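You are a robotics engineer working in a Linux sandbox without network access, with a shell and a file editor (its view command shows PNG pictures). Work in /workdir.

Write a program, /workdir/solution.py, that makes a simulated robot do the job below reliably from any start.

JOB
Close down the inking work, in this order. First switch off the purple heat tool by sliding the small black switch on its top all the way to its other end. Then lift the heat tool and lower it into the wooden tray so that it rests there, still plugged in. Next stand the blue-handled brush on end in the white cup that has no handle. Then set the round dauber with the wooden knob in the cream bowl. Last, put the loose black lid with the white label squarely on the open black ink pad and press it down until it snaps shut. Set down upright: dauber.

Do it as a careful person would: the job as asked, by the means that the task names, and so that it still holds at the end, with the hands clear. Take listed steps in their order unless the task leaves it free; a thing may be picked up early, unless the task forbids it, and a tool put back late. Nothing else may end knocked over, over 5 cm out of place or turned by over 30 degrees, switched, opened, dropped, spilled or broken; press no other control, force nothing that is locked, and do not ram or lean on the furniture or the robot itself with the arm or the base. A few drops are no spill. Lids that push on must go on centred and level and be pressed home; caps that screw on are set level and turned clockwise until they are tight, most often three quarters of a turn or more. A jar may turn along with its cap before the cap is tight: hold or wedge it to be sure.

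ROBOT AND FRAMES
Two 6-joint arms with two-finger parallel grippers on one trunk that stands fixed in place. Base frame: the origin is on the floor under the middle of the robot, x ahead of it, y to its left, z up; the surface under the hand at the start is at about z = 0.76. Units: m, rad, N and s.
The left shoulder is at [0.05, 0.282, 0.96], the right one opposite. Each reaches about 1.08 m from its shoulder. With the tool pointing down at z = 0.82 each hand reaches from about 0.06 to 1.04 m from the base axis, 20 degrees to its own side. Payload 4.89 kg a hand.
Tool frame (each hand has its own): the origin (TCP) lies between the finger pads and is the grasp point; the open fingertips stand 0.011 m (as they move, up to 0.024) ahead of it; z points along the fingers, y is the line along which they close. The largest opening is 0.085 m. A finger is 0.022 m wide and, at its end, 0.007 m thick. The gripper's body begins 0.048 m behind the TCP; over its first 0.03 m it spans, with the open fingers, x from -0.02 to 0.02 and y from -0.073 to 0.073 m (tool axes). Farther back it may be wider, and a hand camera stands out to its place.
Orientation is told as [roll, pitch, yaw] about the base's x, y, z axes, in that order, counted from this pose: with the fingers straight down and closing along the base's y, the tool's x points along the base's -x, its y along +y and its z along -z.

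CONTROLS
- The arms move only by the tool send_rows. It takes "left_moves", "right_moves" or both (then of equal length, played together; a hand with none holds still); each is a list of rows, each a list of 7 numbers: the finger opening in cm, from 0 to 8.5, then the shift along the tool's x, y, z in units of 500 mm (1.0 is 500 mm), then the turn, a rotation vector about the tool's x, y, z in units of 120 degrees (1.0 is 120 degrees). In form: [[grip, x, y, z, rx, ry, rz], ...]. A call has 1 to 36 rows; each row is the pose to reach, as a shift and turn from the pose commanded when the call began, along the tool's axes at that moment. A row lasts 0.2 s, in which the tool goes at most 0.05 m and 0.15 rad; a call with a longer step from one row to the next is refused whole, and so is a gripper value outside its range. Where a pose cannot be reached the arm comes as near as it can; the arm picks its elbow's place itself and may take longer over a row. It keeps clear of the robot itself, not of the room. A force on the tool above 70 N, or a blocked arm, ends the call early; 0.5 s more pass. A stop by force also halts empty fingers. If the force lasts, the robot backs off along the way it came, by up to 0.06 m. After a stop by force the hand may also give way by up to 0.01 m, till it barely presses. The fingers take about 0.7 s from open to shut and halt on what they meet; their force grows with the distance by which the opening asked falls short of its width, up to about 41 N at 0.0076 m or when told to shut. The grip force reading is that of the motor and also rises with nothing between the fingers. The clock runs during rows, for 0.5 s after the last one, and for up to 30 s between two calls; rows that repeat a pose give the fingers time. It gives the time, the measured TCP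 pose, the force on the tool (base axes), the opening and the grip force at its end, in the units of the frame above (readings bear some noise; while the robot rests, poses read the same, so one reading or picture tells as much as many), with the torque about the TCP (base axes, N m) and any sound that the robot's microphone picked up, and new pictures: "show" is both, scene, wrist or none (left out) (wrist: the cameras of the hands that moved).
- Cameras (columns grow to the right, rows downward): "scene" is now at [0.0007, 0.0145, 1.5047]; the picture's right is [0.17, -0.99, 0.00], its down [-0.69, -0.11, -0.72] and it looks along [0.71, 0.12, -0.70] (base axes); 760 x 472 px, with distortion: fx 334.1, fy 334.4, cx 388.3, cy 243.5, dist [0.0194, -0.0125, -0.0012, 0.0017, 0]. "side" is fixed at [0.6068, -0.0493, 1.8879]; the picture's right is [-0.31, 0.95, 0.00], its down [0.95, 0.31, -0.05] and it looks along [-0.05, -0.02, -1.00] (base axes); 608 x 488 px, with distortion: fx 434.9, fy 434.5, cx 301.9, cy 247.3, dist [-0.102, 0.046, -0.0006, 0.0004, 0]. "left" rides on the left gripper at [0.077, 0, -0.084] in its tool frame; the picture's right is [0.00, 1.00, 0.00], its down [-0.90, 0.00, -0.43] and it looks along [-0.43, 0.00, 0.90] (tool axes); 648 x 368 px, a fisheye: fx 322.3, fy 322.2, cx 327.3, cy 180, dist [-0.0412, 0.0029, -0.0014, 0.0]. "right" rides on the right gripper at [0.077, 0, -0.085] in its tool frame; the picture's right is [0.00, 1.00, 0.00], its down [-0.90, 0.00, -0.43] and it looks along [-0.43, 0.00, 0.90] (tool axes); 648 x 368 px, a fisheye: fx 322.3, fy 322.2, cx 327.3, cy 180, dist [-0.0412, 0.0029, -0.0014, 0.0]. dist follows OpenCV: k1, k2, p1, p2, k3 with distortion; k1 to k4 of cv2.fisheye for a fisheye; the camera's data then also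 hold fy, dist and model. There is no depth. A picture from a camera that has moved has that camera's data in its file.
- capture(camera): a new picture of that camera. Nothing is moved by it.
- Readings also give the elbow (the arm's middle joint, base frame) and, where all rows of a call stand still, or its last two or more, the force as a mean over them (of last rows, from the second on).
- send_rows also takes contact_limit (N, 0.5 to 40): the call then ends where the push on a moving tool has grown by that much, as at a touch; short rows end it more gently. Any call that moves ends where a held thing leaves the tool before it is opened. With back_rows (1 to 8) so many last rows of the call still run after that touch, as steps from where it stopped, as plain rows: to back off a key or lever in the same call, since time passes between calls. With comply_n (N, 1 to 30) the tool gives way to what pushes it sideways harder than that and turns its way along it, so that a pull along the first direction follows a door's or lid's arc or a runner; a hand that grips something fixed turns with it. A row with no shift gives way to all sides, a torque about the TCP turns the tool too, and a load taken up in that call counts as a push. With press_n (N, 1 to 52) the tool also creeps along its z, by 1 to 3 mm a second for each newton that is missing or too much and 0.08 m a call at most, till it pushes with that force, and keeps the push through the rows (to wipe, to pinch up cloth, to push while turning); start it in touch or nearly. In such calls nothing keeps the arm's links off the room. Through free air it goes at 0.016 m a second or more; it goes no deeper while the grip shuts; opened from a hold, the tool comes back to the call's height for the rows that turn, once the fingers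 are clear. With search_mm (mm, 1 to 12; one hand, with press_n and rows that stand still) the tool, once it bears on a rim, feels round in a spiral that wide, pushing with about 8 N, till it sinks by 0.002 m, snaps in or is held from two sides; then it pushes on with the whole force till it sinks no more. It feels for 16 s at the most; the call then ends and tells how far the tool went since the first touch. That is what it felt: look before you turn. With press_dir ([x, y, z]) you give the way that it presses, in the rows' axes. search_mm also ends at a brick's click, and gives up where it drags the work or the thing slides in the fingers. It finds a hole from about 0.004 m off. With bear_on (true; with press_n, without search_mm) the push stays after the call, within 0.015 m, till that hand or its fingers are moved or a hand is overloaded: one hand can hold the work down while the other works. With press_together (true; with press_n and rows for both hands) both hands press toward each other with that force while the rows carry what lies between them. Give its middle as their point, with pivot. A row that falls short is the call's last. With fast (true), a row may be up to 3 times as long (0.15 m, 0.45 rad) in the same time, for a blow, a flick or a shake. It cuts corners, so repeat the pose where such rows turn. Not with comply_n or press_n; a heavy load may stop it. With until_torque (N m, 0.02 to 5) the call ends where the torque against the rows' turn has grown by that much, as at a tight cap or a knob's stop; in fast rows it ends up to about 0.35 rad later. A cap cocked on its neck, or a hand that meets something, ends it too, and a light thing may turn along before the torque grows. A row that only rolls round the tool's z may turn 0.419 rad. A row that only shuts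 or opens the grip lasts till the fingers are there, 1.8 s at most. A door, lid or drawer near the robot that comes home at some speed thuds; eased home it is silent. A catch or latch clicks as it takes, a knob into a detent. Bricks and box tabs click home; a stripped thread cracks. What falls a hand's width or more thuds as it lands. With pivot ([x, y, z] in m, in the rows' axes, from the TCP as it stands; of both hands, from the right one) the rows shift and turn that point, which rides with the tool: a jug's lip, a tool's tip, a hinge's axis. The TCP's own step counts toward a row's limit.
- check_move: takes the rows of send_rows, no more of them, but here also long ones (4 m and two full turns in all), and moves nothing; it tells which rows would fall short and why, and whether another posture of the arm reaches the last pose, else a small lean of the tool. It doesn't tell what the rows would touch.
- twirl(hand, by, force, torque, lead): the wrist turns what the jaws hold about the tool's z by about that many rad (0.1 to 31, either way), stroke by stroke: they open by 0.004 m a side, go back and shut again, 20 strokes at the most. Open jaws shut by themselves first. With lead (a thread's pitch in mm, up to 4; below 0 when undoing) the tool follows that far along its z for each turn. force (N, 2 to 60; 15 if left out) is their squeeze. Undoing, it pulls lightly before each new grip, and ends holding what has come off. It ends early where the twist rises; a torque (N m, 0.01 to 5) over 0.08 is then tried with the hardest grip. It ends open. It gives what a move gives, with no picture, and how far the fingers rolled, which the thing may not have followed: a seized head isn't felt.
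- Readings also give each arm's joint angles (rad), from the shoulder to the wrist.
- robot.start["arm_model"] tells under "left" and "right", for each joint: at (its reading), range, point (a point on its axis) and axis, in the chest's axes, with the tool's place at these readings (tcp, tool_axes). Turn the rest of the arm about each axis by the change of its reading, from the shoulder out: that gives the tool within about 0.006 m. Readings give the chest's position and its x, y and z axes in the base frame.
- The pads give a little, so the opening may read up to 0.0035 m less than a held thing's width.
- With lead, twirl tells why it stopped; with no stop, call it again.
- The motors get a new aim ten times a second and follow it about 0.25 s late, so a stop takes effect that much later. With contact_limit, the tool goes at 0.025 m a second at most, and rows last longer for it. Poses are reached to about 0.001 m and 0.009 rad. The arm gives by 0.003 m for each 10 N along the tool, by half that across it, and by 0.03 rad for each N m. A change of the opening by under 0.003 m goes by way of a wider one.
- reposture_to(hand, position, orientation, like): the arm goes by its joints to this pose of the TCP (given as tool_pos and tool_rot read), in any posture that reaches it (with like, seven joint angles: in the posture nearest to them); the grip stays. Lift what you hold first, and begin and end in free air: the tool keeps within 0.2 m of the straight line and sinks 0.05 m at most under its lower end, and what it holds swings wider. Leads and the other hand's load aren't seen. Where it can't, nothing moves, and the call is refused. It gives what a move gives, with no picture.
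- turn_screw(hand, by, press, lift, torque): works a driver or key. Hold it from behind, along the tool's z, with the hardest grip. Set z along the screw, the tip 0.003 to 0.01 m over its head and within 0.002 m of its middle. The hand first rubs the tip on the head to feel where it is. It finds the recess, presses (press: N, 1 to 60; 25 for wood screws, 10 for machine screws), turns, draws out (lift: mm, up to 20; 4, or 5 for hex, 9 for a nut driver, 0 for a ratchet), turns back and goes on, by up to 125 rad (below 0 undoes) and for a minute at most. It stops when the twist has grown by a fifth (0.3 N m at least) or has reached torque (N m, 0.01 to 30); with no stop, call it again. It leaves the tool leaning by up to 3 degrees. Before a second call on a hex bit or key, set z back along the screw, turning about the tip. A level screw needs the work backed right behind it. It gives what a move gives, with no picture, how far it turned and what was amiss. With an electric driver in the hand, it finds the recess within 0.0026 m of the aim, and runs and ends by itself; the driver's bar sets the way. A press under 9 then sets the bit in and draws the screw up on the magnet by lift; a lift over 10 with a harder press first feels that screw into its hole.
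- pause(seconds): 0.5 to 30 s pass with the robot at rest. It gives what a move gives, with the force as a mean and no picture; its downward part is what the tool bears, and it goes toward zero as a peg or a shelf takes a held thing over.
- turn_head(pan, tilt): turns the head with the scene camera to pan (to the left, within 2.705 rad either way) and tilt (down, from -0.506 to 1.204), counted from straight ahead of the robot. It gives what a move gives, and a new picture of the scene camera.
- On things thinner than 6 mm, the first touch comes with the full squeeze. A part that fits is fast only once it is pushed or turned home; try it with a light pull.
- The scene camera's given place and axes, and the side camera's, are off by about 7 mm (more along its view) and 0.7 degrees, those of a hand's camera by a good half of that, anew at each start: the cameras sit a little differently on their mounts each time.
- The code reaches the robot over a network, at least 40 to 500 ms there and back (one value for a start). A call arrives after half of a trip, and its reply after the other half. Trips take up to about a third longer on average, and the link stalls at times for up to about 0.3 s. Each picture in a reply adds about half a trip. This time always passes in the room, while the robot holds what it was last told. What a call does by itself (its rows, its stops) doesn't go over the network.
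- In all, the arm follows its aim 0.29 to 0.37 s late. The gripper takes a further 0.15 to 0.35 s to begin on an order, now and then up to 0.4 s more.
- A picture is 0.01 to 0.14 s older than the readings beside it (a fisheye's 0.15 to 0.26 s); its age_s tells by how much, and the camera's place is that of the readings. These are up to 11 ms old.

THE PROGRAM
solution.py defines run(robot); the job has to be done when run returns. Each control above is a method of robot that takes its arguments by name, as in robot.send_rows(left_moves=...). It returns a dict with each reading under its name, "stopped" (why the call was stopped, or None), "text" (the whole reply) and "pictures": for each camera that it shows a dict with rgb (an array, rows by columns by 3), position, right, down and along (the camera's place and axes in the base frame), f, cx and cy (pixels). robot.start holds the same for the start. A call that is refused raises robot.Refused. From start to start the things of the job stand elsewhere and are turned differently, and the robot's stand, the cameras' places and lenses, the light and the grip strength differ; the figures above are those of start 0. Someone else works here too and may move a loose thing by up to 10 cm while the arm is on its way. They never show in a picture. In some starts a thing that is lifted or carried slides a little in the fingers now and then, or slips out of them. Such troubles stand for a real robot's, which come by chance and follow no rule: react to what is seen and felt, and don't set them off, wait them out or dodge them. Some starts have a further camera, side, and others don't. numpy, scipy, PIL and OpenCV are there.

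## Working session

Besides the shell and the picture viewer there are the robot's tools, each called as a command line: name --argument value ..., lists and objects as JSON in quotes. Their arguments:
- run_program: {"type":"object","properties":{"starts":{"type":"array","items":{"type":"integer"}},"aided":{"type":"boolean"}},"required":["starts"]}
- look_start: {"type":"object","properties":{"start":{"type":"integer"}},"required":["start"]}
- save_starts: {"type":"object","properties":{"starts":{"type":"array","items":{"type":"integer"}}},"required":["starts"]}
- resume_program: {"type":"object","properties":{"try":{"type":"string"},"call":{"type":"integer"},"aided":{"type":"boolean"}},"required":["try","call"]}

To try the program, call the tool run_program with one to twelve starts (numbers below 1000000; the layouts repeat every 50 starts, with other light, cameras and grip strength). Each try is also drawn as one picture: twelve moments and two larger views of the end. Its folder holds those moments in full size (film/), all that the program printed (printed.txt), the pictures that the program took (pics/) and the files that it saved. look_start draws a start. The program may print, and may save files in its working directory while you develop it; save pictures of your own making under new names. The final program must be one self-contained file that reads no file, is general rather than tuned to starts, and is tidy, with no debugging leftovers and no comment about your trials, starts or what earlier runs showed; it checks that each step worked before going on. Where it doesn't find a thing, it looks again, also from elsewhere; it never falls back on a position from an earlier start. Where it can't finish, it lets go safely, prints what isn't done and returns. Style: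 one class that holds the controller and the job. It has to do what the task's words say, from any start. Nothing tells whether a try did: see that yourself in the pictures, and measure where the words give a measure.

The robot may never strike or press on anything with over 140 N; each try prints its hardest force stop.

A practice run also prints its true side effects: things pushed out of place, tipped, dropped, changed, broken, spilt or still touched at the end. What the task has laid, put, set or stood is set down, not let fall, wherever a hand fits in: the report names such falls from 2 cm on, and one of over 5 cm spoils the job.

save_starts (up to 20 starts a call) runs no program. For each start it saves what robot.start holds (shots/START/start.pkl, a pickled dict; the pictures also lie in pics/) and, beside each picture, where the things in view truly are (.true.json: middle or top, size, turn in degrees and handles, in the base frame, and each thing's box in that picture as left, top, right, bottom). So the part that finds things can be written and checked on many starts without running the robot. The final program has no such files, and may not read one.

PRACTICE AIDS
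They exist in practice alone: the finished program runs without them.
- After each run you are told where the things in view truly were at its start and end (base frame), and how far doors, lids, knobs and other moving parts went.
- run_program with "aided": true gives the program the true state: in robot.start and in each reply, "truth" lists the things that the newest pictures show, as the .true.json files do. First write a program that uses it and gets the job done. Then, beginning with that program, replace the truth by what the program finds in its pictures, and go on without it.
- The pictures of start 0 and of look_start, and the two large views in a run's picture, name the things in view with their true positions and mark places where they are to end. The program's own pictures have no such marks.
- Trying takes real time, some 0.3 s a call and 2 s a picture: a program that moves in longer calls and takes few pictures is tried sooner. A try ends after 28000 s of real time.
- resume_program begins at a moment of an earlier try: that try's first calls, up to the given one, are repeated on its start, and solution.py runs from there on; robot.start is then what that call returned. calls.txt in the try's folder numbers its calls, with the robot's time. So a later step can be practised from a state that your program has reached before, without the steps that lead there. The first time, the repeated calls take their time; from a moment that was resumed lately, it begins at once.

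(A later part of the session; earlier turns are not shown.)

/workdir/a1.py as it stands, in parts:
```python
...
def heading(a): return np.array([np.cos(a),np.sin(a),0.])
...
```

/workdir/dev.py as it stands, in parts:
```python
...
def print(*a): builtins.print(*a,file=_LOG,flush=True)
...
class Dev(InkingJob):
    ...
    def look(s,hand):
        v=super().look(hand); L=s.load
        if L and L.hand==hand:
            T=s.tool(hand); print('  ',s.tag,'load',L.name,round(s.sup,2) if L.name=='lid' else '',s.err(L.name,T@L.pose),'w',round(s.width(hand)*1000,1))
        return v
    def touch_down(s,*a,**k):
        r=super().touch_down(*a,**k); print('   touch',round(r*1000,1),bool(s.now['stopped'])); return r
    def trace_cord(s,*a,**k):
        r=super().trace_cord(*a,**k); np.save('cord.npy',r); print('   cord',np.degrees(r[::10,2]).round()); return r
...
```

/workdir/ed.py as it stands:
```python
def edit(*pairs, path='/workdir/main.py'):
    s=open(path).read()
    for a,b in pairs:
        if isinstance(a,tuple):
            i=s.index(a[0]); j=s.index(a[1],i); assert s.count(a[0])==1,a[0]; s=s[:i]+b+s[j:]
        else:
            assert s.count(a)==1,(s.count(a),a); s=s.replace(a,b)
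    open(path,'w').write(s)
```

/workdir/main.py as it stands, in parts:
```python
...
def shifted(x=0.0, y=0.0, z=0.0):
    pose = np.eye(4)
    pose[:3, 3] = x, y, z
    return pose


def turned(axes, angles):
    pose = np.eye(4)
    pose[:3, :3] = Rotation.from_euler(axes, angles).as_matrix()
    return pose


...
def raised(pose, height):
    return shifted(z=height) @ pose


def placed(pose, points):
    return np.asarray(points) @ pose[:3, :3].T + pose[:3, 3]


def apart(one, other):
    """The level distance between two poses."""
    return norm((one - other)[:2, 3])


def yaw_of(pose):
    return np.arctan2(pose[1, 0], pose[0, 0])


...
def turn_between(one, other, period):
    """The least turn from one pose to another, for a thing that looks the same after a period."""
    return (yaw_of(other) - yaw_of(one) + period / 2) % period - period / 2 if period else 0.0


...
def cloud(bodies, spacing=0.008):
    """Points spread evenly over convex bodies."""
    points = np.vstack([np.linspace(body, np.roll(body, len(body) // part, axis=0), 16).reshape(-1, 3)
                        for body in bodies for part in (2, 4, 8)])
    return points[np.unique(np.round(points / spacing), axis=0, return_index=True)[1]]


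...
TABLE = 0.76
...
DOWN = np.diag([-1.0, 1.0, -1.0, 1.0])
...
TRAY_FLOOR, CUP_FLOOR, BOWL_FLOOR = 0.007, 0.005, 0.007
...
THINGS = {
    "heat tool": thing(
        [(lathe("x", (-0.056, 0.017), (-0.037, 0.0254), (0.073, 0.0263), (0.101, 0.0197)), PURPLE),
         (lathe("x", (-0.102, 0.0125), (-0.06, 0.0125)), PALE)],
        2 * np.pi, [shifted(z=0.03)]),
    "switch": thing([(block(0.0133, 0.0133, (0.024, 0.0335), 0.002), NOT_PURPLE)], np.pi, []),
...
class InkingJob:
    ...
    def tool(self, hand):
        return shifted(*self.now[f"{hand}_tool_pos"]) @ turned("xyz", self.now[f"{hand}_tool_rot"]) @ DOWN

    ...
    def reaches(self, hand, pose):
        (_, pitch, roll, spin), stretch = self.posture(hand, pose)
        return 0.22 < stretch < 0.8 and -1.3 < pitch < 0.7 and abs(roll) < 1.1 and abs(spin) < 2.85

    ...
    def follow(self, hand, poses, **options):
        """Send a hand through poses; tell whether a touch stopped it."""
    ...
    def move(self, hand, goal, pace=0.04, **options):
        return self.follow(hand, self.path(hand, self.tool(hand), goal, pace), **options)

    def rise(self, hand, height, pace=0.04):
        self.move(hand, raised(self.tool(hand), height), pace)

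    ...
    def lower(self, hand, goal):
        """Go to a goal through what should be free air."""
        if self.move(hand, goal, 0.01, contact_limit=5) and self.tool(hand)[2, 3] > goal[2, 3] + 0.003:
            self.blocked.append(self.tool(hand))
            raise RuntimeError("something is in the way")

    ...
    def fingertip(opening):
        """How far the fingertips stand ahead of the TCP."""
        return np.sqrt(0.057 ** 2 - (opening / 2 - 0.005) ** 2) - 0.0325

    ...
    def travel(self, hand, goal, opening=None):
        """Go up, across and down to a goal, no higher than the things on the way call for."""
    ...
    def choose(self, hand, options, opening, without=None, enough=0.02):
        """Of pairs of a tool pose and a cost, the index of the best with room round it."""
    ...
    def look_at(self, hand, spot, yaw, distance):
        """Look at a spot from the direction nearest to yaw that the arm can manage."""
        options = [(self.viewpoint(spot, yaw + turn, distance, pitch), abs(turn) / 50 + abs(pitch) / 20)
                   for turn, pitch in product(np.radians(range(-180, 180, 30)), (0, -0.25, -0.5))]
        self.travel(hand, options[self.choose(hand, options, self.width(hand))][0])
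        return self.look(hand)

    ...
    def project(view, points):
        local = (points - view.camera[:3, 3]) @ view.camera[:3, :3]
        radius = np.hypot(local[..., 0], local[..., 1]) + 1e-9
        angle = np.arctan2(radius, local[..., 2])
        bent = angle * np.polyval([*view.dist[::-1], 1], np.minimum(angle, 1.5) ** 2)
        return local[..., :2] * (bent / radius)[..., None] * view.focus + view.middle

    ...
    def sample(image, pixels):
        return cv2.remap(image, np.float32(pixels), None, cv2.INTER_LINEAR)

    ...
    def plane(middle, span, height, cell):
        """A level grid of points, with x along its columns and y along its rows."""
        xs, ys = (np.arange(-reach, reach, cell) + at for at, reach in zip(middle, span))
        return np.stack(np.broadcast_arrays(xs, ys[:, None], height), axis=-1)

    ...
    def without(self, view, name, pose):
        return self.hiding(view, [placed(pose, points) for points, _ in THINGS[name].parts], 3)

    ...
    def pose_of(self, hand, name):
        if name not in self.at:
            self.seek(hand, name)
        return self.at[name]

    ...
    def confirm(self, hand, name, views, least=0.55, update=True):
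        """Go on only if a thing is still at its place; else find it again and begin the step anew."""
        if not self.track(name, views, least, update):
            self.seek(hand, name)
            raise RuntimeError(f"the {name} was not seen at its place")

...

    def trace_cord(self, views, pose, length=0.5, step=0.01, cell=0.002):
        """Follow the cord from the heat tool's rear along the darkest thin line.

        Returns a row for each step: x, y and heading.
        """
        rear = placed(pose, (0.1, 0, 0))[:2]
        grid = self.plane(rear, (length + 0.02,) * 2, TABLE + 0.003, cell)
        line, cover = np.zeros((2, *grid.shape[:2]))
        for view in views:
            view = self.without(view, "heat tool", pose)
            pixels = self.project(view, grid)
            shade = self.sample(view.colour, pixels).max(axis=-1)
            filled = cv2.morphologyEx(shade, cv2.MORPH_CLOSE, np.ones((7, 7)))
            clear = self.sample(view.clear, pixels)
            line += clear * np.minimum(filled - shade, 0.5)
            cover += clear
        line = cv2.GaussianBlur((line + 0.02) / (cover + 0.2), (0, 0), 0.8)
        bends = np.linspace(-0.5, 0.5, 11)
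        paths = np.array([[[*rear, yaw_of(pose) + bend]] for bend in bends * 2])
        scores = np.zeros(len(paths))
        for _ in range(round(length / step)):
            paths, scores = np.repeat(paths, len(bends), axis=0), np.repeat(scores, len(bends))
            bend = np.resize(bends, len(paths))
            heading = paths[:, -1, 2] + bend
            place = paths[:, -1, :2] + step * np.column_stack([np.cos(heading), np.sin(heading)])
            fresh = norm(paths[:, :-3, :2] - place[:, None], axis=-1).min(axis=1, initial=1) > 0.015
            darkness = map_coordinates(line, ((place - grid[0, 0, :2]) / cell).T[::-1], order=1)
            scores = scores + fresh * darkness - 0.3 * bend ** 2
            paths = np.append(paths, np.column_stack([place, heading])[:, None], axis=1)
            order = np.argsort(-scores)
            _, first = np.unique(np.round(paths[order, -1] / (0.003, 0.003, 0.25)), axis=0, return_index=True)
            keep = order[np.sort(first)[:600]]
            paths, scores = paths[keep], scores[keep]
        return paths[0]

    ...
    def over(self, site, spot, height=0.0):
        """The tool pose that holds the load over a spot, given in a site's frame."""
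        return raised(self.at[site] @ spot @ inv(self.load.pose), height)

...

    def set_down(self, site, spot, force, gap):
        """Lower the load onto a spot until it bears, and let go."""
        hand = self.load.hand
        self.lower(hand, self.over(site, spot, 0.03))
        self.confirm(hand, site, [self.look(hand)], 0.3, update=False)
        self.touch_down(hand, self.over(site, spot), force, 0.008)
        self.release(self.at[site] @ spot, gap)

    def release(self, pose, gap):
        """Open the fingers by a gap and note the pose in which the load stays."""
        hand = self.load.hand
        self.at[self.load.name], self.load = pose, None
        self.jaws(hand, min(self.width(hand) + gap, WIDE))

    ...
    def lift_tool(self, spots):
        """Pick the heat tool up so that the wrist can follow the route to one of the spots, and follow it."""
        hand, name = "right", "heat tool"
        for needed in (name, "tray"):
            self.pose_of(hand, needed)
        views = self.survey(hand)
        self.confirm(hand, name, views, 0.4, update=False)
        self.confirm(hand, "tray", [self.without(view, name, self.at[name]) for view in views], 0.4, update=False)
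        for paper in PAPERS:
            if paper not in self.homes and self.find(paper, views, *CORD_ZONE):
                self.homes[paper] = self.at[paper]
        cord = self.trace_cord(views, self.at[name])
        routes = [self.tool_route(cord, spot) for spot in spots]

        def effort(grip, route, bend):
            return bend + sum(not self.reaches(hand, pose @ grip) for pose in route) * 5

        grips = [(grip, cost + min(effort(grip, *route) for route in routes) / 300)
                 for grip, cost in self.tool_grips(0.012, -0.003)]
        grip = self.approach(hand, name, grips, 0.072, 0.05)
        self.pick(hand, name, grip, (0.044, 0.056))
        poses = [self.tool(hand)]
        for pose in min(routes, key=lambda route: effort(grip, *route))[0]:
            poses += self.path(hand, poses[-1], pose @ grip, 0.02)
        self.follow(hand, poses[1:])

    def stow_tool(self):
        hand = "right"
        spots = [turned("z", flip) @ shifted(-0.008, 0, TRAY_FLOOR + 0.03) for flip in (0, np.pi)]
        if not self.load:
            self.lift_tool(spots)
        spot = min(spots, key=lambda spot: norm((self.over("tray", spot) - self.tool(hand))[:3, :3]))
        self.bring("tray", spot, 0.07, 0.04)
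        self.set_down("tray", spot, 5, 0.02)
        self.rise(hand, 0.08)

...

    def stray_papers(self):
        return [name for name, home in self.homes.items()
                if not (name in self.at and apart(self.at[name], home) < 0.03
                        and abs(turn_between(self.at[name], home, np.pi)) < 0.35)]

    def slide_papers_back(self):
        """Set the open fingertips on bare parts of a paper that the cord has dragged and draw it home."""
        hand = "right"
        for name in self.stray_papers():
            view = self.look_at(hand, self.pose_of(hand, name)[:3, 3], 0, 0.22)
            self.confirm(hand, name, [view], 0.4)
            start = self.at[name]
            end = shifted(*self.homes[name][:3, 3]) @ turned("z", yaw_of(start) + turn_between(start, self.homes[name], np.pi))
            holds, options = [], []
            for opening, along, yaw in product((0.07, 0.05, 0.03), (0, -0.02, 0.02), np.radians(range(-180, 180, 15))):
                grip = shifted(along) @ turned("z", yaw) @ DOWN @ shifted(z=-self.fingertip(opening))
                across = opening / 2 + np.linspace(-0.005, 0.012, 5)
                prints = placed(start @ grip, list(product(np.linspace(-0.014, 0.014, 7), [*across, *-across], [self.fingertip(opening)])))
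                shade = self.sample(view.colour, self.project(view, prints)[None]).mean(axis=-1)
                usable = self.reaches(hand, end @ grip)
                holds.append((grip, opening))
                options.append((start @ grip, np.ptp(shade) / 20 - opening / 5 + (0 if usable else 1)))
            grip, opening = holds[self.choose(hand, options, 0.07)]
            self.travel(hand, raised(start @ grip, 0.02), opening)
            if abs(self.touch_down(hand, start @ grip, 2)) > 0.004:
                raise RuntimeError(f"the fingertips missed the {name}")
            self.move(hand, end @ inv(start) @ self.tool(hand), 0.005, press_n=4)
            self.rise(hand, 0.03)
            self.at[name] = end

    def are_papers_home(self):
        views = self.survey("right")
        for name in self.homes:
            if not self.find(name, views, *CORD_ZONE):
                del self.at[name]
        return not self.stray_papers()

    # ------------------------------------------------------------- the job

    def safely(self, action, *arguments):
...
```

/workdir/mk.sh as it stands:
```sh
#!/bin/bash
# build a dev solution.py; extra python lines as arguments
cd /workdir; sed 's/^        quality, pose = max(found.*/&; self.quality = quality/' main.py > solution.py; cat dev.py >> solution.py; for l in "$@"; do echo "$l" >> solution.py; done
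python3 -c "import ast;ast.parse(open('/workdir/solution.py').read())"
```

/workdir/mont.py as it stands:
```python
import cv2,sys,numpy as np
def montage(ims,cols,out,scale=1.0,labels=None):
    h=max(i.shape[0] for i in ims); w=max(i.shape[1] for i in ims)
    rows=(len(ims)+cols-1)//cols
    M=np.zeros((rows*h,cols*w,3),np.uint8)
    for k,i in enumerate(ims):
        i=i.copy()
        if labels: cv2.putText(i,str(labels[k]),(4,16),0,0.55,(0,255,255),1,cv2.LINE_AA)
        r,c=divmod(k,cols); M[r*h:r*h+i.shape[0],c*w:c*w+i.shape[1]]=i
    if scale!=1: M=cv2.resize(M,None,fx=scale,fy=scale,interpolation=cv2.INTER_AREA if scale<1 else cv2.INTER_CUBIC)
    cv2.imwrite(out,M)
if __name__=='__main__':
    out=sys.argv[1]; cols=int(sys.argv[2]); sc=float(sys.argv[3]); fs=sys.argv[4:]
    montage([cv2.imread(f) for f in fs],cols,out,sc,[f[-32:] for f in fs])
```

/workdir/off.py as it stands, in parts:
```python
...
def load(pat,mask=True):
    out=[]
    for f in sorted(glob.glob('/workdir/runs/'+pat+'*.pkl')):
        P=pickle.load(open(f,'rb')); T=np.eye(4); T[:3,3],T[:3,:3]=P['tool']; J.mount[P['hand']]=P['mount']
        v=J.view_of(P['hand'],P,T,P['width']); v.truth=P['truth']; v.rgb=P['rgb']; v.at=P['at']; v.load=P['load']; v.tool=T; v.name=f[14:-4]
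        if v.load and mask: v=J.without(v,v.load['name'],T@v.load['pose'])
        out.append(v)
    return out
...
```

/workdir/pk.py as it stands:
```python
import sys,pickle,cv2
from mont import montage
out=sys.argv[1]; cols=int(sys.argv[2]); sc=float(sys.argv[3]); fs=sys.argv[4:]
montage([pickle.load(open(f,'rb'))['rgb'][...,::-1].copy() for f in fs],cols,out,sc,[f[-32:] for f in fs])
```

run_program --starts '[1,5,10,2]' --aided true

```text
start 1: the program ran to its end; ended at 273 s after 136 calls; force stops 0; side effects: none; picture: runs/015_start1/film.png
truly, at the start (base frame, m): heat tool switch middle [0.796, -0.243, 0.82], slid to 0.012 (shut 0.0, open 0.012); heat tool middle [0.796, -0.244, 0.788], turned 83.0 degrees; tray for finished cards middle [0.57, -0.202, 0.773], turned -164.0 degrees; wash brush middle [0.578, -0.028, 0.765], turned 2.0 degrees; rinsing cup middle [0.572, 0.098, 0.8], turned -2.0 degrees; ink dauber middle [0.81, 0.191, 0.814], turned -90.0 degrees; dye bowl middle [0.413, 0.179, 0.782], turned -86.0 degrees; black ink pad middle [0.81, 0.191, 0.771], turned -74.0 degrees; white tag middle [0.69, -0.26, 0.76], turned -96.0 degrees; square acrylic block middle [0.702, 0.178, 0.77], turned -77.0 degrees; long lettering stamp middle [0.702, 0.178, 0.764], turned 103.0 degrees; heat tool cord middle [0.689, -0.37, 0.766]; ink pad lid middle [0.72, -0.04, 0.766], turned -90.0 degrees; kraft backing card middle [0.685, -0.4, 0.76], turned -86.0 degrees; pink ledger card middle [0.766, 0.383, 0.763], turned -82.0 degrees
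truly, at the end (base frame, m): heat tool switch middle [0.576, -0.201, 0.826], slid to 0.0 (shut 0.0, open 0.012); heat tool middle [0.563, -0.204, 0.794], turned 17.0 degrees; tray for finished cards middle [0.57, -0.202, 0.773], turned -164.0 degrees; wash brush middle [0.578, -0.028, 0.765], turned 2.0 degrees; rinsing cup middle [0.572, 0.098, 0.8], turned -2.0 degrees; ink dauber middle [0.81, 0.191, 0.814], turned -90.0 degrees; dye bowl middle [0.413, 0.179, 0.782], turned -86.0 degrees; black ink pad middle [0.81, 0.191, 0.771], turned -74.0 degrees; heat tool cord middle [0.592, -0.419, 0.766]
truly, parts that move: heat tool switch slides from 0 (shut) to 12 (open) mm: 12 at the start, -0 to 12 on the way, 0 at the end

start 5: the program ran to its end; ended at 291 s after 139 calls; force stops 0; side effects: none; picture: runs/015_start5/film.png
truly, at the start (base frame, m): heat tool switch middle [0.762, -0.228, 0.82], slid to 0.012 (shut 0.0, open 0.012); heat tool middle [0.761, -0.228, 0.788], turned 42.0 degrees; tray for finished cards middle [0.503, -0.098, 0.772], turned -135.0 degrees; wash brush middle [0.35, 0.308, 0.765], turned -90.0 degrees; rinsing cup middle [0.517, 0.23, 0.8], turned -174.0 degrees; ink dauber middle [0.759, 0.241, 0.814], turned -90.0 degrees; dye bowl middle [0.432, 0.417, 0.782], turned -83.0 degrees; black ink pad middle [0.759, 0.241, 0.771], turned -74.0 degrees; square acrylic block middle [0.652, 0.229, 0.77], turned -77.0 degrees; long lettering stamp middle [0.652, 0.229, 0.764], turned 103.0 degrees; white tag middle [0.64, -0.21, 0.76], turned -96.0 degrees; pink ledger card middle [0.715, 0.433, 0.763], turned -82.0 degrees; ink pad lid middle [0.67, 0.01, 0.766], turned -90.0 degrees; heat tool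 cord middle [0.665, -0.336, 0.765]
truly, at the end (base frame, m): heat tool switch middle [0.499, -0.104, 0.826], slid to -0.0 (shut 0.0, open 0.012); heat tool middle [0.508, -0.094, 0.794], turned -134.0 degrees; tray for finished cards middle [0.503, -0.098, 0.772], turned -135.0 degrees; wash brush middle [0.35, 0.308, 0.765], turned -90.0 degrees; rinsing cup middle [0.517, 0.23, 0.8], turned -174.0 degrees; ink dauber middle [0.759, 0.241, 0.814], turned -90.0 degrees; dye bowl middle [0.432, 0.417, 0.782], turned -83.0 degrees; black ink pad middle [0.759, 0.241, 0.771], turned -74.0 degrees; heat tool cord middle [0.493, -0.304, 0.778]; kraft backing card middle [0.627, -0.346, 0.76], turned -83.0 degrees
truly, parts that move: heat tool switch slides from 0 (shut) to 12 (open) mm: 12 at the start, -0 to 12 on the way, -0 at the end

start 10: the program ran to its end; ended at 352 s after 136 calls; force stops 0; side effects: none; picture: runs/015_start10/film.png
truly, at the start (base frame, m): heat tool switch middle [0.873, -0.41, 0.82], slid to 0.012 (shut 0.0, open 0.012); heat tool middle [0.872, -0.411, 0.788], turned 29.0 degrees; tray for finished cards middle [0.63, -0.185, 0.772], turned 86.0 degrees; wash brush middle [0.587, 0.1, 0.765], turned 111.0 degrees; rinsing cup middle [0.463, -0.101, 0.8], turned 63.0 degrees; ink dauber middle [0.859, 0.141, 0.814], turned -90.0 degrees; dye bowl middle [0.528, 0.298, 0.782], turned 85.0 degrees; black ink pad middle [0.859, 0.141, 0.771], turned -74.0 degrees; square acrylic block middle [0.752, 0.129, 0.77], turned -77.0 degrees; long lettering stamp middle [0.752, 0.129, 0.764], turned 103.0 degrees; ink pad lid middle [0.77, -0.09, 0.766], turned -90.0 degrees; pink ledger card middle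 [0.815, 0.333, 0.763], turned -82.0 degrees
truly, at the end (base frame, m): heat tool switch middle [0.656, -0.205, 0.827], slid to 0.0 (shut 0.0, open 0.012); heat tool middle [0.648, -0.194, 0.795], turned -67.0 degrees; tray for finished cards middle [0.653, -0.199, 0.772], turned 98.0 degrees; wash brush middle [0.587, 0.1, 0.765], turned 111.0 degrees; rinsing cup middle [0.463, -0.101, 0.8], turned 63.0 degrees; ink dauber middle [0.859, 0.141, 0.814], turned -90.0 degrees; dye bowl middle [0.528, 0.298, 0.782], turned 85.0 degrees; black ink pad middle [0.859, 0.141, 0.771], turned -74.0 degrees; heat tool cord middle [0.633, -0.479, 0.767]
truly, parts that move: heat tool switch slides from 0 (shut) to 12 (open) mm: 12 at the start, -0 to 12 on the way, 0 at the end

start 2: the program ran to its end; ended at 291 s after 118 calls; force stops 0; side effects: none; picture: runs/015_start2/film.png
truly, at the start (base frame, m): heat tool switch middle [0.805, -0.321, 0.82], slid to 0.012 (shut 0.0, open 0.012); heat tool middle [0.804, -0.322, 0.788], turned 11.0 degrees; tray for finished cards middle [0.545, -0.072, 0.772], turned -61.0 degrees; wash brush middle [0.649, 0.126, 0.765], turned 172.0 degrees; rinsing cup middle [0.411, 0.199, 0.8], turned -81.0 degrees; ink dauber middle [0.81, 0.241, 0.814], turned -90.0 degrees; dye bowl middle [0.603, 0.537, 0.782], turned -87.0 degrees; black ink pad middle [0.81, 0.241, 0.771], turned -74.0 degrees; kraft backing card middle [0.685, -0.35, 0.76], turned -86.0 degrees; white tag middle [0.69, -0.21, 0.76], turned -96.0 degrees; heat tool cord middle [0.695, -0.389, 0.768]; heat tool plug middle [0.845, -0.423, 0.835], turned 180.0 degrees; ink pad lid middle [0.72, 0.01, 0.766], turned -90.0 degrees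; square acrylic block middle [0.702, 0.228, 0.77], turned -77.0 degrees; task lamp plug middle [0.955, -0.423, 0.835], turned 180.0 degrees; long lettering stamp middle [0.702, 0.228, 0.764], turned 103.0 degrees
truly, at the end (base frame, m): heat tool switch middle [0.548, -0.077, 0.826], slid to -0.0 (shut 0.0, open 0.012); heat tool middle [0.542, -0.066, 0.794], turned -61.0 degrees; tray for finished cards middle [0.545, -0.072, 0.772], turned -61.0 degrees; wash brush middle [0.649, 0.126, 0.765], turned 172.0 degrees; rinsing cup middle [0.411, 0.199, 0.8], turned -81.0 degrees; ink dauber middle [0.81, 0.241, 0.814], turned -90.0 degrees; dye bowl middle [0.603, 0.537, 0.782], turned -87.0 degrees; black ink pad middle [0.81, 0.241, 0.771], turned -74.0 degrees; heat tool cord middle [0.547, -0.392, 0.767]
truly, parts that move: heat tool switch slides from 0 (shut) to 12 (open) mm: 12 at the start, -0 to 12 on the way, -0 at the end
```

```bash
cd /workdir && for s in 1 5 10 2; do echo "=== $s"; awk '/STEP stow_tool/,0' runs/015_start$s/log.txt | cut -c1-150 | grep -v "load heat" | head -70; done
```

```text
=== 1
STEP stow_tool call 60 t 133.4
   20 c72 lift_tool-survey track heat tool True 0.86 err [-2.4  1.5  0. ] -0.3 tilt 0
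   20 c72 lift_tool-survey track tray True 0.91 err [-1.3 -0.1 -0.5] 0.5 tilt 0
   20 c72 lift_tool-survey find card True 0.99 err [-1.2  2.6  0. ] 0.7 tilt 0
   20 c72 lift_tool-survey find tag True 0.68 err [-1.   0.8  0. ] -0.2 tilt 0
   cord [  48.  -66. -135. -141. -221. -169.]
   21 c75 lift_tool-approach track heat tool True 0.83 err [-1.4 -0.6  0. ] -0.4 tilt 0
   22 c78 pick-descend track heat tool True 0.49 err [-0.8  0.2  0. ] -0.7 tilt 0
   23 c81 pick-descend track heat tool True 0.52 err [-0.1  2.3  0. ] -1.9 tilt 0
   MOVED kraft backing card [0.685, -0.4, 0.76] -86.0 -> [0.653, -0.403, 0.76] -68.0 0
   24 c88 stow_tool-bring track tray True 0.65 err [ 0.5 -0.1 -0.5] 0.6 tilt 0
   25 c92 stow_tool-set_down track tray True 0.54 err [ 0.7 -0.6 -0.5] 0.6 tilt 0
   touch -0.4 True
   27 c101 is_in_tray-look_at track heat tool True 0.72 err [-1.7  0.7  1. ] 0.8 tilt 0
   27 c101 is_in_tray-look_at track tray True 0.73 err [-1.6 -0.4 -0.5] 0.5 tilt 0
RESULT stow_tool True
STEP stand_brush call 102 t 206.8
STEP set_dauber call 102 t 206.8
STEP close_pad call 102 t 206.8
STEP slide_papers_back call 103 t 207.9
   31 c115 are_papers_home-survey find card True 0.88 err [-0.5  1.7  0. ] 1.4 tilt 0
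   31 c115 are_papers_home-survey find tag True 0.65 err [-1.2  0.9  0. ] -0.0 tilt 0
   32 c118 slide_papers_back-look_at track card True 0.86 err [-1.4  1.3  0. ] 0.2 tilt 0
   touch 0.6 True
   MOVED kraft backing card [0.652, -0.403, 0.76] -67.0 -> [0.671, -0.398, 0.76] -75.0 0
   36 c135 are_papers_home-survey find card True 0.96 err [-0.3  1.9  0. ] -0.5 tilt 0
   36 c135 are_papers_home-survey find tag True 0.65 err [-1.2  0.7  0. ] -0.0 tilt 0
RESULT slide_papers_back True
END heat tool switch moved 224 turned 0 [0.576, -0.201, 0.826] None 0.0
END heat tool moved 236 turned 66 [0.563, -0.204, 0.794] 0 
END kraft backing card moved 14 turned 11 [0.671, -0.398, 0.76] 0 
cpu 58 t 272.6 pics 37
=== 5
STEP stow_tool call 62 t 137.4
   20 c74 lift_tool-survey track heat tool True 0.92 err [-0.8 -1.2  0. ] 0.2 tilt 0
   20 c74 lift_tool-survey track tray True 0.99 err [-0.3 -0.8  0.5] -0.1 tilt 0
   20 c74 lift_tool-survey find card True 0.97 err [ 0.5 -0.3  0. ] 0.7 tilt 0
   20 c74 lift_tool-survey find tag True 0.9 err [ 0.5 -1.5 -1.2] -0.1 tilt 0
   cord [  31.  -84. -158. -158. -233. -199.]
   21 c77 lift_tool-approach track heat tool True 0.87 err [-0.5 -1.8  0. ] 0.1 tilt 0
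   22 c80 pick-descend track heat tool True 0.72 err [ 0.3 -1.5  0. ] -0.2 tilt 0
   23 c83 pick-descend track heat tool True 0.66 err [ 0.1 -0.   0. ] 0.7 tilt 0
   MOVED kraft backing card [0.635, -0.35, 0.76] -86.0 -> [0.602, -0.343, 0.76] -77.0 0
   24 c90 stow_tool-bring track tray True 0.99 err [ 0.2 -1.1  0.5] 0.1 tilt 0
   25 c94 stow_tool-set_down track tray True 0.91 err [ 0.4 -0.6  0.5] 0.1 tilt 0
   touch -1.0 True
   27 c104 is_in_tray-look_at track heat tool True 0.74 err [ 1.4 -0.2  1. ] -0.2 tilt 1
   27 c104 is_in_tray-look_at track tray True 0.98 err [ 0.2 -1.   0.5] -0.0 tilt 0
RESULT stow_tool True
STEP stand_brush call 105 t 224.2
STEP set_dauber call 105 t 224.2
STEP close_pad call 105 t 224.2
STEP slide_papers_back call 106 t 225.4
   31 c118 are_papers_home-survey find card True 1.0 err [-0.4 -0.1  0. ] -0.1 tilt 0
   31 c118 are_papers_home-survey find tag True 0.94 err [ 0.5 -1.8  0. ] -0.3 tilt 0
   32 c121 slide_papers_back-look_at track card True 0.98 err [-0.4 -0.7  0. ] -0.3 tilt 0
   touch 0.6 True
   MOVED kraft backing card [0.602, -0.343, 0.76] -77.0 -> [0.627, -0.346, 0.76] -83.0 0
   36 c138 are_papers_home-survey find card True 0.95 err [ 0.7 -0.3  0.9] 0.1 tilt 0
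   36 c138 are_papers_home-survey find tag True 0.94 err [ 0.4 -1.8  0. ] -0.1 tilt 0
RESULT slide_papers_back True
END heat tool switch moved 291 turned 0 [0.499, -0.104, 0.826] None -0.0
END heat tool moved 286 turned 4 [0.508, -0.094, 0.794] 1 
END kraft backing card moved 9 turned 3 [0.627, -0.346, 0.76] 0 
cpu 58 t 290.7 pics 37
=== 10
STEP stow_tool call 60 t 162.7
   20 c72 lift_tool-survey track heat tool True 0.92 err [-1.4  1.4  0. ] 0.2 tilt 0
   20 c72 lift_tool-survey track tray True 0.99 err [-0.2 -0.6  0.5] -0.5 tilt 0
   20 c72 lift_tool-survey find card True 1.0 err [-0.5  1.5  0. ] -0.5 tilt 0
   20 c72 lift_tool-survey find tag True 0.87 err [-0.9  0.1  0. ] 0.2 tilt 0
   cord [  29.  -97. -172. -172. -257. -212.]
   21 c75 lift_tool-approach track heat tool True 0.92 err [-1.1 -0.5  0. ] -0.1 tilt 0
   22 c78 pick-descend track heat tool True 0.68 err [-0.6 -0.4  0. ] -0.5 tilt 0
   23 c81 pick-descend track heat tool True 0.56 err [-0.1 -0.4  0. ] -0.8 tilt 0
   MOVED kraft backing card [0.735, -0.45, 0.76] -86.0 -> [0.672, -0.435, 0.76] -88.0 0
   24 c87 stow_tool-bring track tray True 0.78 err [-0.6 -0.6  0.5] -0.3 tilt 0
   25 c91 stow_tool-set_down track tray True 0.48 err [-1.6 -0.5  0.5] -0.4 tilt 0
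   touch 16.1 True
   27 c101 is_in_tray-look_at track heat tool True 0.78 err [ 0.4 -0.5  0. ] 0.4 tilt 5
   27 c101 is_in_tray-look_at track tray True 0.97 err [ 0.  -0.5  0.5] -0.0 tilt 0
RESULT stow_tool True
STEP stand_brush call 102 t 266.2
STEP set_dauber call 102 t 266.2
STEP close_pad call 102 t 266.2
STEP slide_papers_back call 103 t 267.8
   31 c115 are_papers_home-survey find card True 0.98 err [-0.1  2.1  2. ] 1.1 tilt 0
   31 c115 are_papers_home-survey find tag True 0.91 err [-0.9  0.2  0. ] 0.3 tilt 0
   32 c118 slide_papers_back-look_at track card True 0.87 err [-1.3  0.5  2. ] -0.1 tilt 0
   touch 0.5 True
   MOVED heat tool [0.625, -0.178, 0.795] -82.0 -> [0.647, -0.193, 0.795] -68.0 5
   MOVED tray for finished cards [0.63, -0.185, 0.772] 86.0 -> [0.653, -0.198, 0.772] 98.0 0
   MOVED kraft backing card [0.672, -0.435, 0.76] -88.0 -> [0.725, -0.445, 0.76] -87.0 0
   MOVED white tag [0.74, -0.31, 0.76] -96.0 -> [0.756, -0.314, 0.76] -108.0 0
   36 c135 are_papers_home-survey find card True 0.96 err [0.3 1.8 0. ] 0.6 tilt 0
   36 c135 are_papers_home-survey find tag True 0.9 err [-0.1  0.3  0. ] -0.4 tilt 0
RESULT slide_papers_back True
END heat tool switch moved 299 turned 0 [0.656, -0.205, 0.827] None 0.0
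END heat tool moved 312 turned 84 [0.648, -0.194, 0.795] 5 
END tray for finished cards moved 27 turned 12 [0.653, -0.199, 0.772] 0 
END white tag moved 17 turned 13 [0.757, -0.314, 0.76] 0 
END kraft backing card moved 11 turned 1 [0.725, -0.445, 0.76] 0 
cpu 56 t 351.3 pics 37
=== 2
STEP stow_tool call 62 t 157.3
   20 c74 lift_tool-survey track heat tool True 0.79 err [-0.3  1.4  0. ] 0.8 tilt 0
   20 c74 lift_tool-survey track tray True 0.99 err [0.9 0.7 0.5] 0.0 tilt 0
   20 c74 lift_tool-survey find card True 0.86 err [ 0.6  1.3 -0.5] 0.8 tilt 0
   20 c74 lift_tool-survey find tag True 0.9 err [ 0.9 -0.7  0. ] 0.2 tilt 0
   cord [ -11. -109. -200. -189. -241. -229.]
   21 c77 lift_tool-approach track heat tool True 0.9 err [-0.8  0.8  0. ] 0.5 tilt 0
   22 c80 pick-descend track heat tool True 0.81 err [-0.2  0.8  0. ] 0.3 tilt 0
   23 c83 pick-descend track heat tool True 0.77 err [0.2 0.9 0. ] 0.0 tilt 0
   MOVED kraft backing card [0.685, -0.35, 0.76] -86.0 -> [0.691, -0.346, 0.76] -85.0 0
   24 c89 stow_tool-bring track tray True 0.88 err [ 0.6 -0.3  0.5] -0.2 tilt 0
   25 c93 stow_tool-set_down track tray True 0.9 err [1.8 0.5 0.5] 0.4 tilt 0
   touch -0.8 True
   27 c103 is_in_tray-look_at track heat tool True 0.77 err [0.6 1.6 1. ] 0.5 tilt 0
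   27 c103 is_in_tray-look_at track tray True 0.98 err [0.4 0.4 0.5] -0.0 tilt 0
RESULT stow_tool True
STEP stand_brush call 104 t 258.0
STEP set_dauber call 104 t 258.0
STEP close_pad call 104 t 258.0
STEP slide_papers_back call 105 t 259.6
   31 c117 are_papers_home-survey find card True 1.0 err [-1.1  2.2  2.9] 0.4 tilt 0
   31 c117 are_papers_home-survey find tag True 0.86 err [ 0.8 -0.6  0. ] 0.1 tilt 0
RESULT slide_papers_back True
END heat tool switch moved 354 turned 0 [0.548, -0.077, 0.826] None -0.0
END heat tool moved 366 turned 72 [0.542, -0.066, 0.794] 0 
END kraft backing card moved 7 turned 1 [0.691, -0.346, 0.76] 0 
cpu 53 t 291.2 pics 32
```

```bash
cd /workdir && python3 pk.py v/a.png 3 0.75 runs/015_start10/2[4-7]_*.pkl runs/015_start10/3[1256]_*.pkl; sed -n 114,126p runs/015_start10/calls.txt | cut -c1-250
```

```text
114 293.5 s send_rows
115 294.0 s capture
116 300.6 s send_rows
117 302.2 s send_rows
118 302.8 s capture
119 306.2 s send_rows
120 310.6 s send_rows
121 314.6 s send_rows
122 315.9 s send_rows
123 317.6 s send_rows
124 321.2 s send_rows
125 322.8 s send_rows
126 323.3 s capture
```

View /workdir/v/a.png

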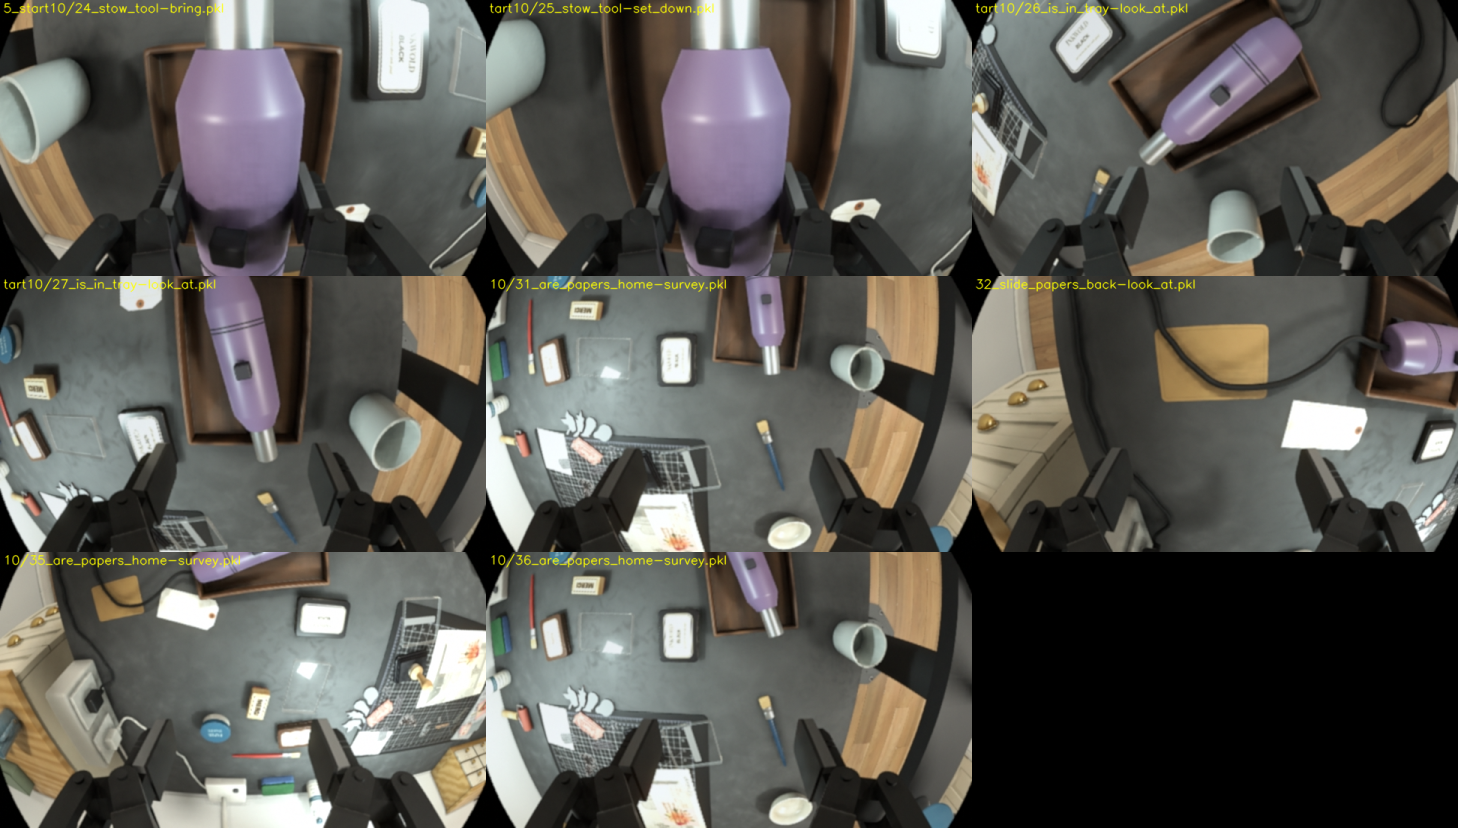

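```bash
cd /workdir && for d in runs/01[0-5]_*; do echo "$d $(grep -o 'shifted(-0.0[0-9]*, 0, TRAY' $d/solution.py | head -1) | $(awk '/STEP stow_tool/,/RESULT stow_tool/' $d/log.txt 2>/dev/null| grep touch | tr -d '\n') | $(grep 'END heat tool moved' $d/log.txt 2>/dev/null)"; done | cut -c1-170; python3 - <<'E'
import pickle,glob,cv2,numpy as np
from mont import montage
ims=[]
for f in ['runs/015_start10/32_*','runs/015_start10/26_*','runs/015_start5/26_*','runs/015_start1/27_*']:
    P=pickle.load(open(glob.glob(f)[0],'rb')); ims.append(P['rgb'][...,::-1])
montage([cv2.resize(ims[0][:184,440:],None,fx=2.2,fy=2.2)[:368],ims[1][:,150:600],ims[2][:,100:550],ims[3][:,100:550]],4,'v/a.png',0.9)
E
```

```text
runs/010_start2 shifted(-0.009, 0, TRAY |    touch 2.4 True | END heat tool moved 366 turned 71 [0.543, -0.065, 0.794] 1 
runs/011_start1 shifted(-0.009, 0, TRAY |    touch -1.8 True | END heat tool moved 236 turned 65 [0.563, -0.205, 0.794] 0 
runs/011_start10 shifted(-0.009, 0, TRAY |    touch 6.7 True   touch 3.8 True | END heat tool moved 337 turned 57 [0.629, -0.177, 0.794] 1 
runs/011_start2 shifted(-0.009, 0, TRAY |    touch -0.4 True | END heat tool moved 366 turned 72 [0.543, -0.065, 0.794] 0 
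runs/011_start5 shifted(-0.009, 0, TRAY |    touch 4.6 True | END heat tool moved 290 turned 3 [0.501, -0.1, 0.799] 2 
runs/011_start6 shifted(-0.009, 0, TRAY |    touch 0.5 True | END heat tool moved 326 turned 29 [0.509, -0.164, 0.794] 0 
runs/011_start8 shifted(-0.009, 0, TRAY |    touch 2.0 True | END heat tool moved 291 turned 23 [0.596, -0.232, 0.796] 1 
runs/012_start1 shifted(-0.015, 0, TRAY |    touch 2.4 True | END heat tool moved 252 turned 66 [0.547, -0.208, 0.798] 10 
runs/012_start10 shifted(-0.015, 0, TRAY |    touch 1.6 True | END heat tool moved 340 turned 58 [0.632, -0.17, 0.797] 8 
runs/012_start13 shifted(-0.015, 0, TRAY |    touch 3.0 True | END heat tool moved 334 turned 52 [0.55, -0.141, 0.794] 0 
runs/012_start14 shifted(-0.015, 0, TRAY |    touch -0.1 True | END heat tool moved 276 turned 90 [0.564, -0.188, 0.795] 5 
runs/012_start15 shifted(-0.015, 0, TRAY |    touch 4.6 True | END heat tool moved 202 turned 17 [0.579, -0.222, 0.794] 0 
runs/012_start5 shifted(-0.015, 0, TRAY |    touch 2.5 True | END heat tool moved 293 turned 3 [0.493, -0.11, 0.797] 1 
runs/012_start6 shifted(-0.015, 0, TRAY |    touch 1.1 True | END heat tool moved 325 turned 28 [0.509, -0.165, 0.794] 0 
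runs/012_start8 shifted(-0.015, 0, TRAY |    touch 0.8 True | END heat tool moved 291 turned 21 [0.594, -0.236, 0.796] 1 
runs/013_start1 shifted(-0.008, 0, TRAY |    touch -0.2 True | END heat tool moved 236 turned 66 [0.563, -0.205, 0.794] 0 
runs/013_start11 shifted(-0.008, 0, TRAY |    touch -1.0 True | END heat tool moved 411 turned 86 [0.454, -0.171, 0.794] 1 
runs/013_start2 shifted(-0.008, 0, TRAY |    touch -7.2 False   touch 4.6 True | END heat tool moved 292 turned 77 [0.639, -0.081, 0.789] 2 
runs/013_start5 shifted(-0.008, 0, TRAY |    touch -0.4 True | END heat tool moved 284 turned 4 [0.51, -0.095, 0.796] 9 
runs/013_start56 shifted(-0.008, 0, TRAY |    touch -0.2 True | END heat tool moved 325 turned 30 [0.509, -0.165, 0.794] 1 
runs/013_start60 shifted(-0.008, 0, TRAY |    touch -0.7 True | END heat tool moved 335 turned 57 [0.631, -0.179, 0.794] 1 
runs/014_start2 shifted(-0.008, 0, TRAY |  | 
runs/015_start1 shifted(-0.008, 0, TRAY |    touch -0.4 True | END heat tool moved 236 turned 66 [0.563, -0.204, 0.794] 0 
runs/015_start10 shifted(-0.008, 0, TRAY |    touch 16.1 True | END heat tool moved 312 turned 84 [0.648, -0.194, 0.795] 5 
runs/015_start2 shifted(-0.008, 0, TRAY |    touch -0.8 True | END heat tool moved 366 turned 72 [0.542, -0.066, 0.794] 0 
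runs/015_start5 shifted(-0.008, 0, TRAY |    touch -1.0 True | END heat tool moved 286 turned 4 [0.508, -0.094, 0.794] 1 
```

View /workdir/v/a.png

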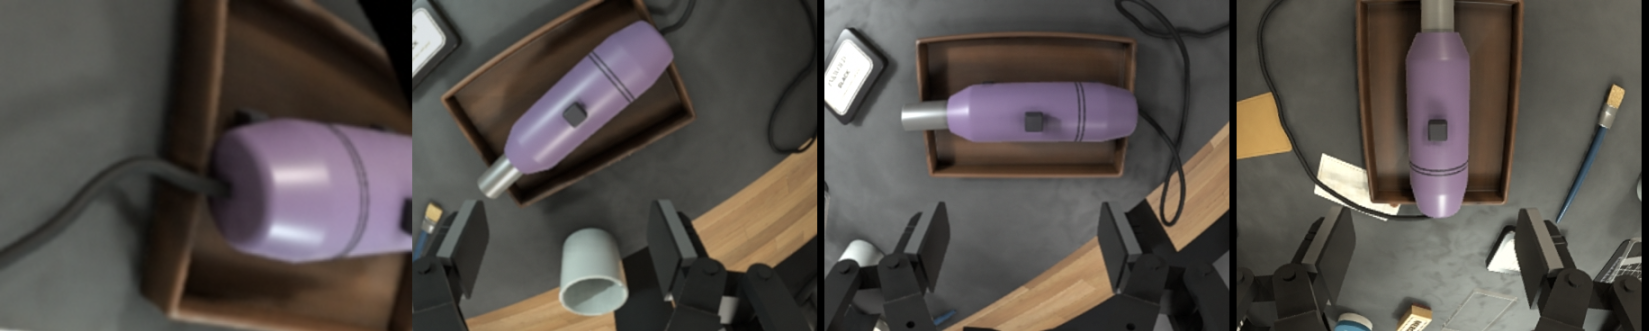

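```bash
cd /workdir && python3 - <<'E'
from ed import edit
edit(
(("    def trace_cord(self", "        bends = np.linspace(-0.5"), '''    def dark_lines(self, views, middle, reach, cell=0.002):
        """A function that tells, for places on the table, how much a thin line like the cord darkens them."""
        grid = self.plane(middle, (reach, reach), TABLE + 0.003, cell)
        line, cover = np.zeros((2, *grid.shape[:2]))
        for view in views:
            pixels = self.project(view, grid)
            shade = self.sample(view.colour, pixels).max(axis=-1)
            filled = cv2.morphologyEx(shade, cv2.MORPH_CLOSE, np.ones((7, 7)))
            clear = self.sample(view.clear, pixels)
            line += clear * np.minimum(filled - shade, 0.5)
            cover += clear
        line = cv2.GaussianBlur((line + 0.02) / (cover + 0.2), (0, 0), 0.8)
        return lambda places: map_coordinates(line, ((places[:, :2] - grid[0, 0, :2]) / cell).T[::-1], order=1)

    def trace_cord(self, views, pose, length=0.42, step=0.01):
        """Follow the cord from the heat tool's rear along the darkest thin line.

        Returns a row for each step: x, y and heading.
        """
        rear = placed(pose, (0.1, 0, 0))[:2]
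        darkness = self.dark_lines(views, rear, length + 0.02)
'''),
('''            darkness = map_coordinates(line, ((place - grid[0, 0, :2]) / cell).T[::-1], order=1)
            scores = scores + fresh * darkness - 0.3''', '''            scores = scores + fresh * darkness(place) - 0.3'''),
('length=0.42', 'length=0.5'),
('''        self.confirm(hand, "tray", [self.without(view, name, self.at[name]) for view in views], 0.4, update=False)
''', '''        views = [self.without(view, name, self.at[name]) for view in views]
        self.confirm(hand, "tray", views, 0.4, update=False)
'''),
(("    def set_down(self", "    def release("), '''    def set_down(self, site, spot, force, gap, aside=0.0):
        """Lower the load onto a spot until it bears, and let go.

        If it bears too early, as on a rim, it is set down that far aside along its own x.
        """
        hand = self.load.hand
        self.lower(hand, self.over(site, spot, 0.03))
        self.confirm(hand, site, [self.look(hand)], 0.3, update=False)
        if self.touch_down(hand, self.over(site, spot), force, 0.008) > 0.008 and aside:
            spot = spot @ shifted(aside)
            self.rise(hand, 0.01)
            self.move(hand, self.over(site, spot, 0.028))
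            self.touch_down(hand, self.over(site, spot), force, 0.008)
        self.release(self.at[site] @ spot, gap)

'''),
('shifted(-0.008, 0, TRAY_FLOOR + 0.03)', 'shifted(-0.011, 0, TRAY_FLOOR + 0.03)'),
('self.set_down("tray", spot, 5, 0.02)', 'self.set_down("tray", spot, 5, 0.02, -0.007)'),
(("    def stray_papers(self):", "    def are_papers_home"), '''    def stray_papers(self):
        return [name for name, home in self.homes.items()
                if not (name in self.at and apart(self.at[name], home) < 0.04
                        and abs(turn_between(self.at[name], home, np.pi)) < np.radians(25))]

    def paper_holds(self, name):
        """Tool poses with both fingertips on a paper, each with its opening and the table that they cover."""
        edge = THINGS[name].cloud[:, :2].max(axis=0)
        for opening, x, y, yaw in product((0.07, 0.045, 0.02), (0, -0.025, 0.025), (0, -0.017, 0.017),
                                          np.radians(range(-180, 180, 30))):
            grip = shifted(x, y) @ turned("z", yaw) @ DOWN @ shifted(z=-self.fingertip(opening))
            across = opening / 2 + np.linspace(-0.004, 0.012, 5)
            prints = placed(grip, list(product(np.linspace(-0.015, 0.015, 7), [*across, *-across], [0])))
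            if (abs(prints[:, :2]) < edge + 0.006).all():
                yield grip, opening, prints

    def slide_papers_back(self):
        """Set the fingertips on a paper that the cord has dragged and draw it home, clear of the cord."""
        hand = "right"
        for name in self.stray_papers():
            view = self.look_at(hand, self.pose_of(hand, name)[:3, 3], 0, 0.24)
            self.confirm(hand, name, [view], 0.4)
            start, home = self.at[name], self.homes[name]
            way = np.append((home - start)[:2, 3], turn_between(start, home, np.pi))
            route = [shifted(*start[:2, 3] + (x, y), TABLE) @ turned("z", yaw_of(start) + yaw)
                     for x, y, yaw in np.linspace(0, way, 12)]
            darkness, options = self.dark_lines([view], start[:2, 3], 0.25), []
            holds = [hold for hold in self.paper_holds(name) if self.reaches(hand, route[-1] @ hold[0])]
            for grip, opening, prints in holds:
                hindered = np.mean([darkness(placed(pose, prints)).max() for pose in route])
                options.append((route[0] @ grip, (darkness(placed(start, prints)).max() + hindered) / 10 - opening / 10))
            grip, opening, _ = holds[self.choose(hand, options, 0.05)]
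            self.travel(hand, raised(route[0] @ grip, 0.02), opening)
            if abs(self.touch_down(hand, route[0] @ grip, 2)) > 0.004:
                raise RuntimeError(f"the fingertips missed the {name}")
            self.move(hand, route[-1] @ inv(route[0]) @ self.tool(hand), 0.004, press_n=3, contact_limit=5)
            self.rise(hand, 0.03)

'''),
)
edit(("    def trace_cord(s","    def follow(s,hand,poses,**k):\n        r=super().follow(hand,poses,**k)\n        if 'press_n' in k: print('   press',r,s.now[hand+'_wrist_force'],(s.tool(hand)-poses[-1])[:3,3]*1000,s.opening[hand])\n        return r\n    def trace_cord(s"),path='dev.py')
E
./mk.sh "SKIP=('stand_brush','set_dauber','close_pad')"
```

```text
(no output)
```

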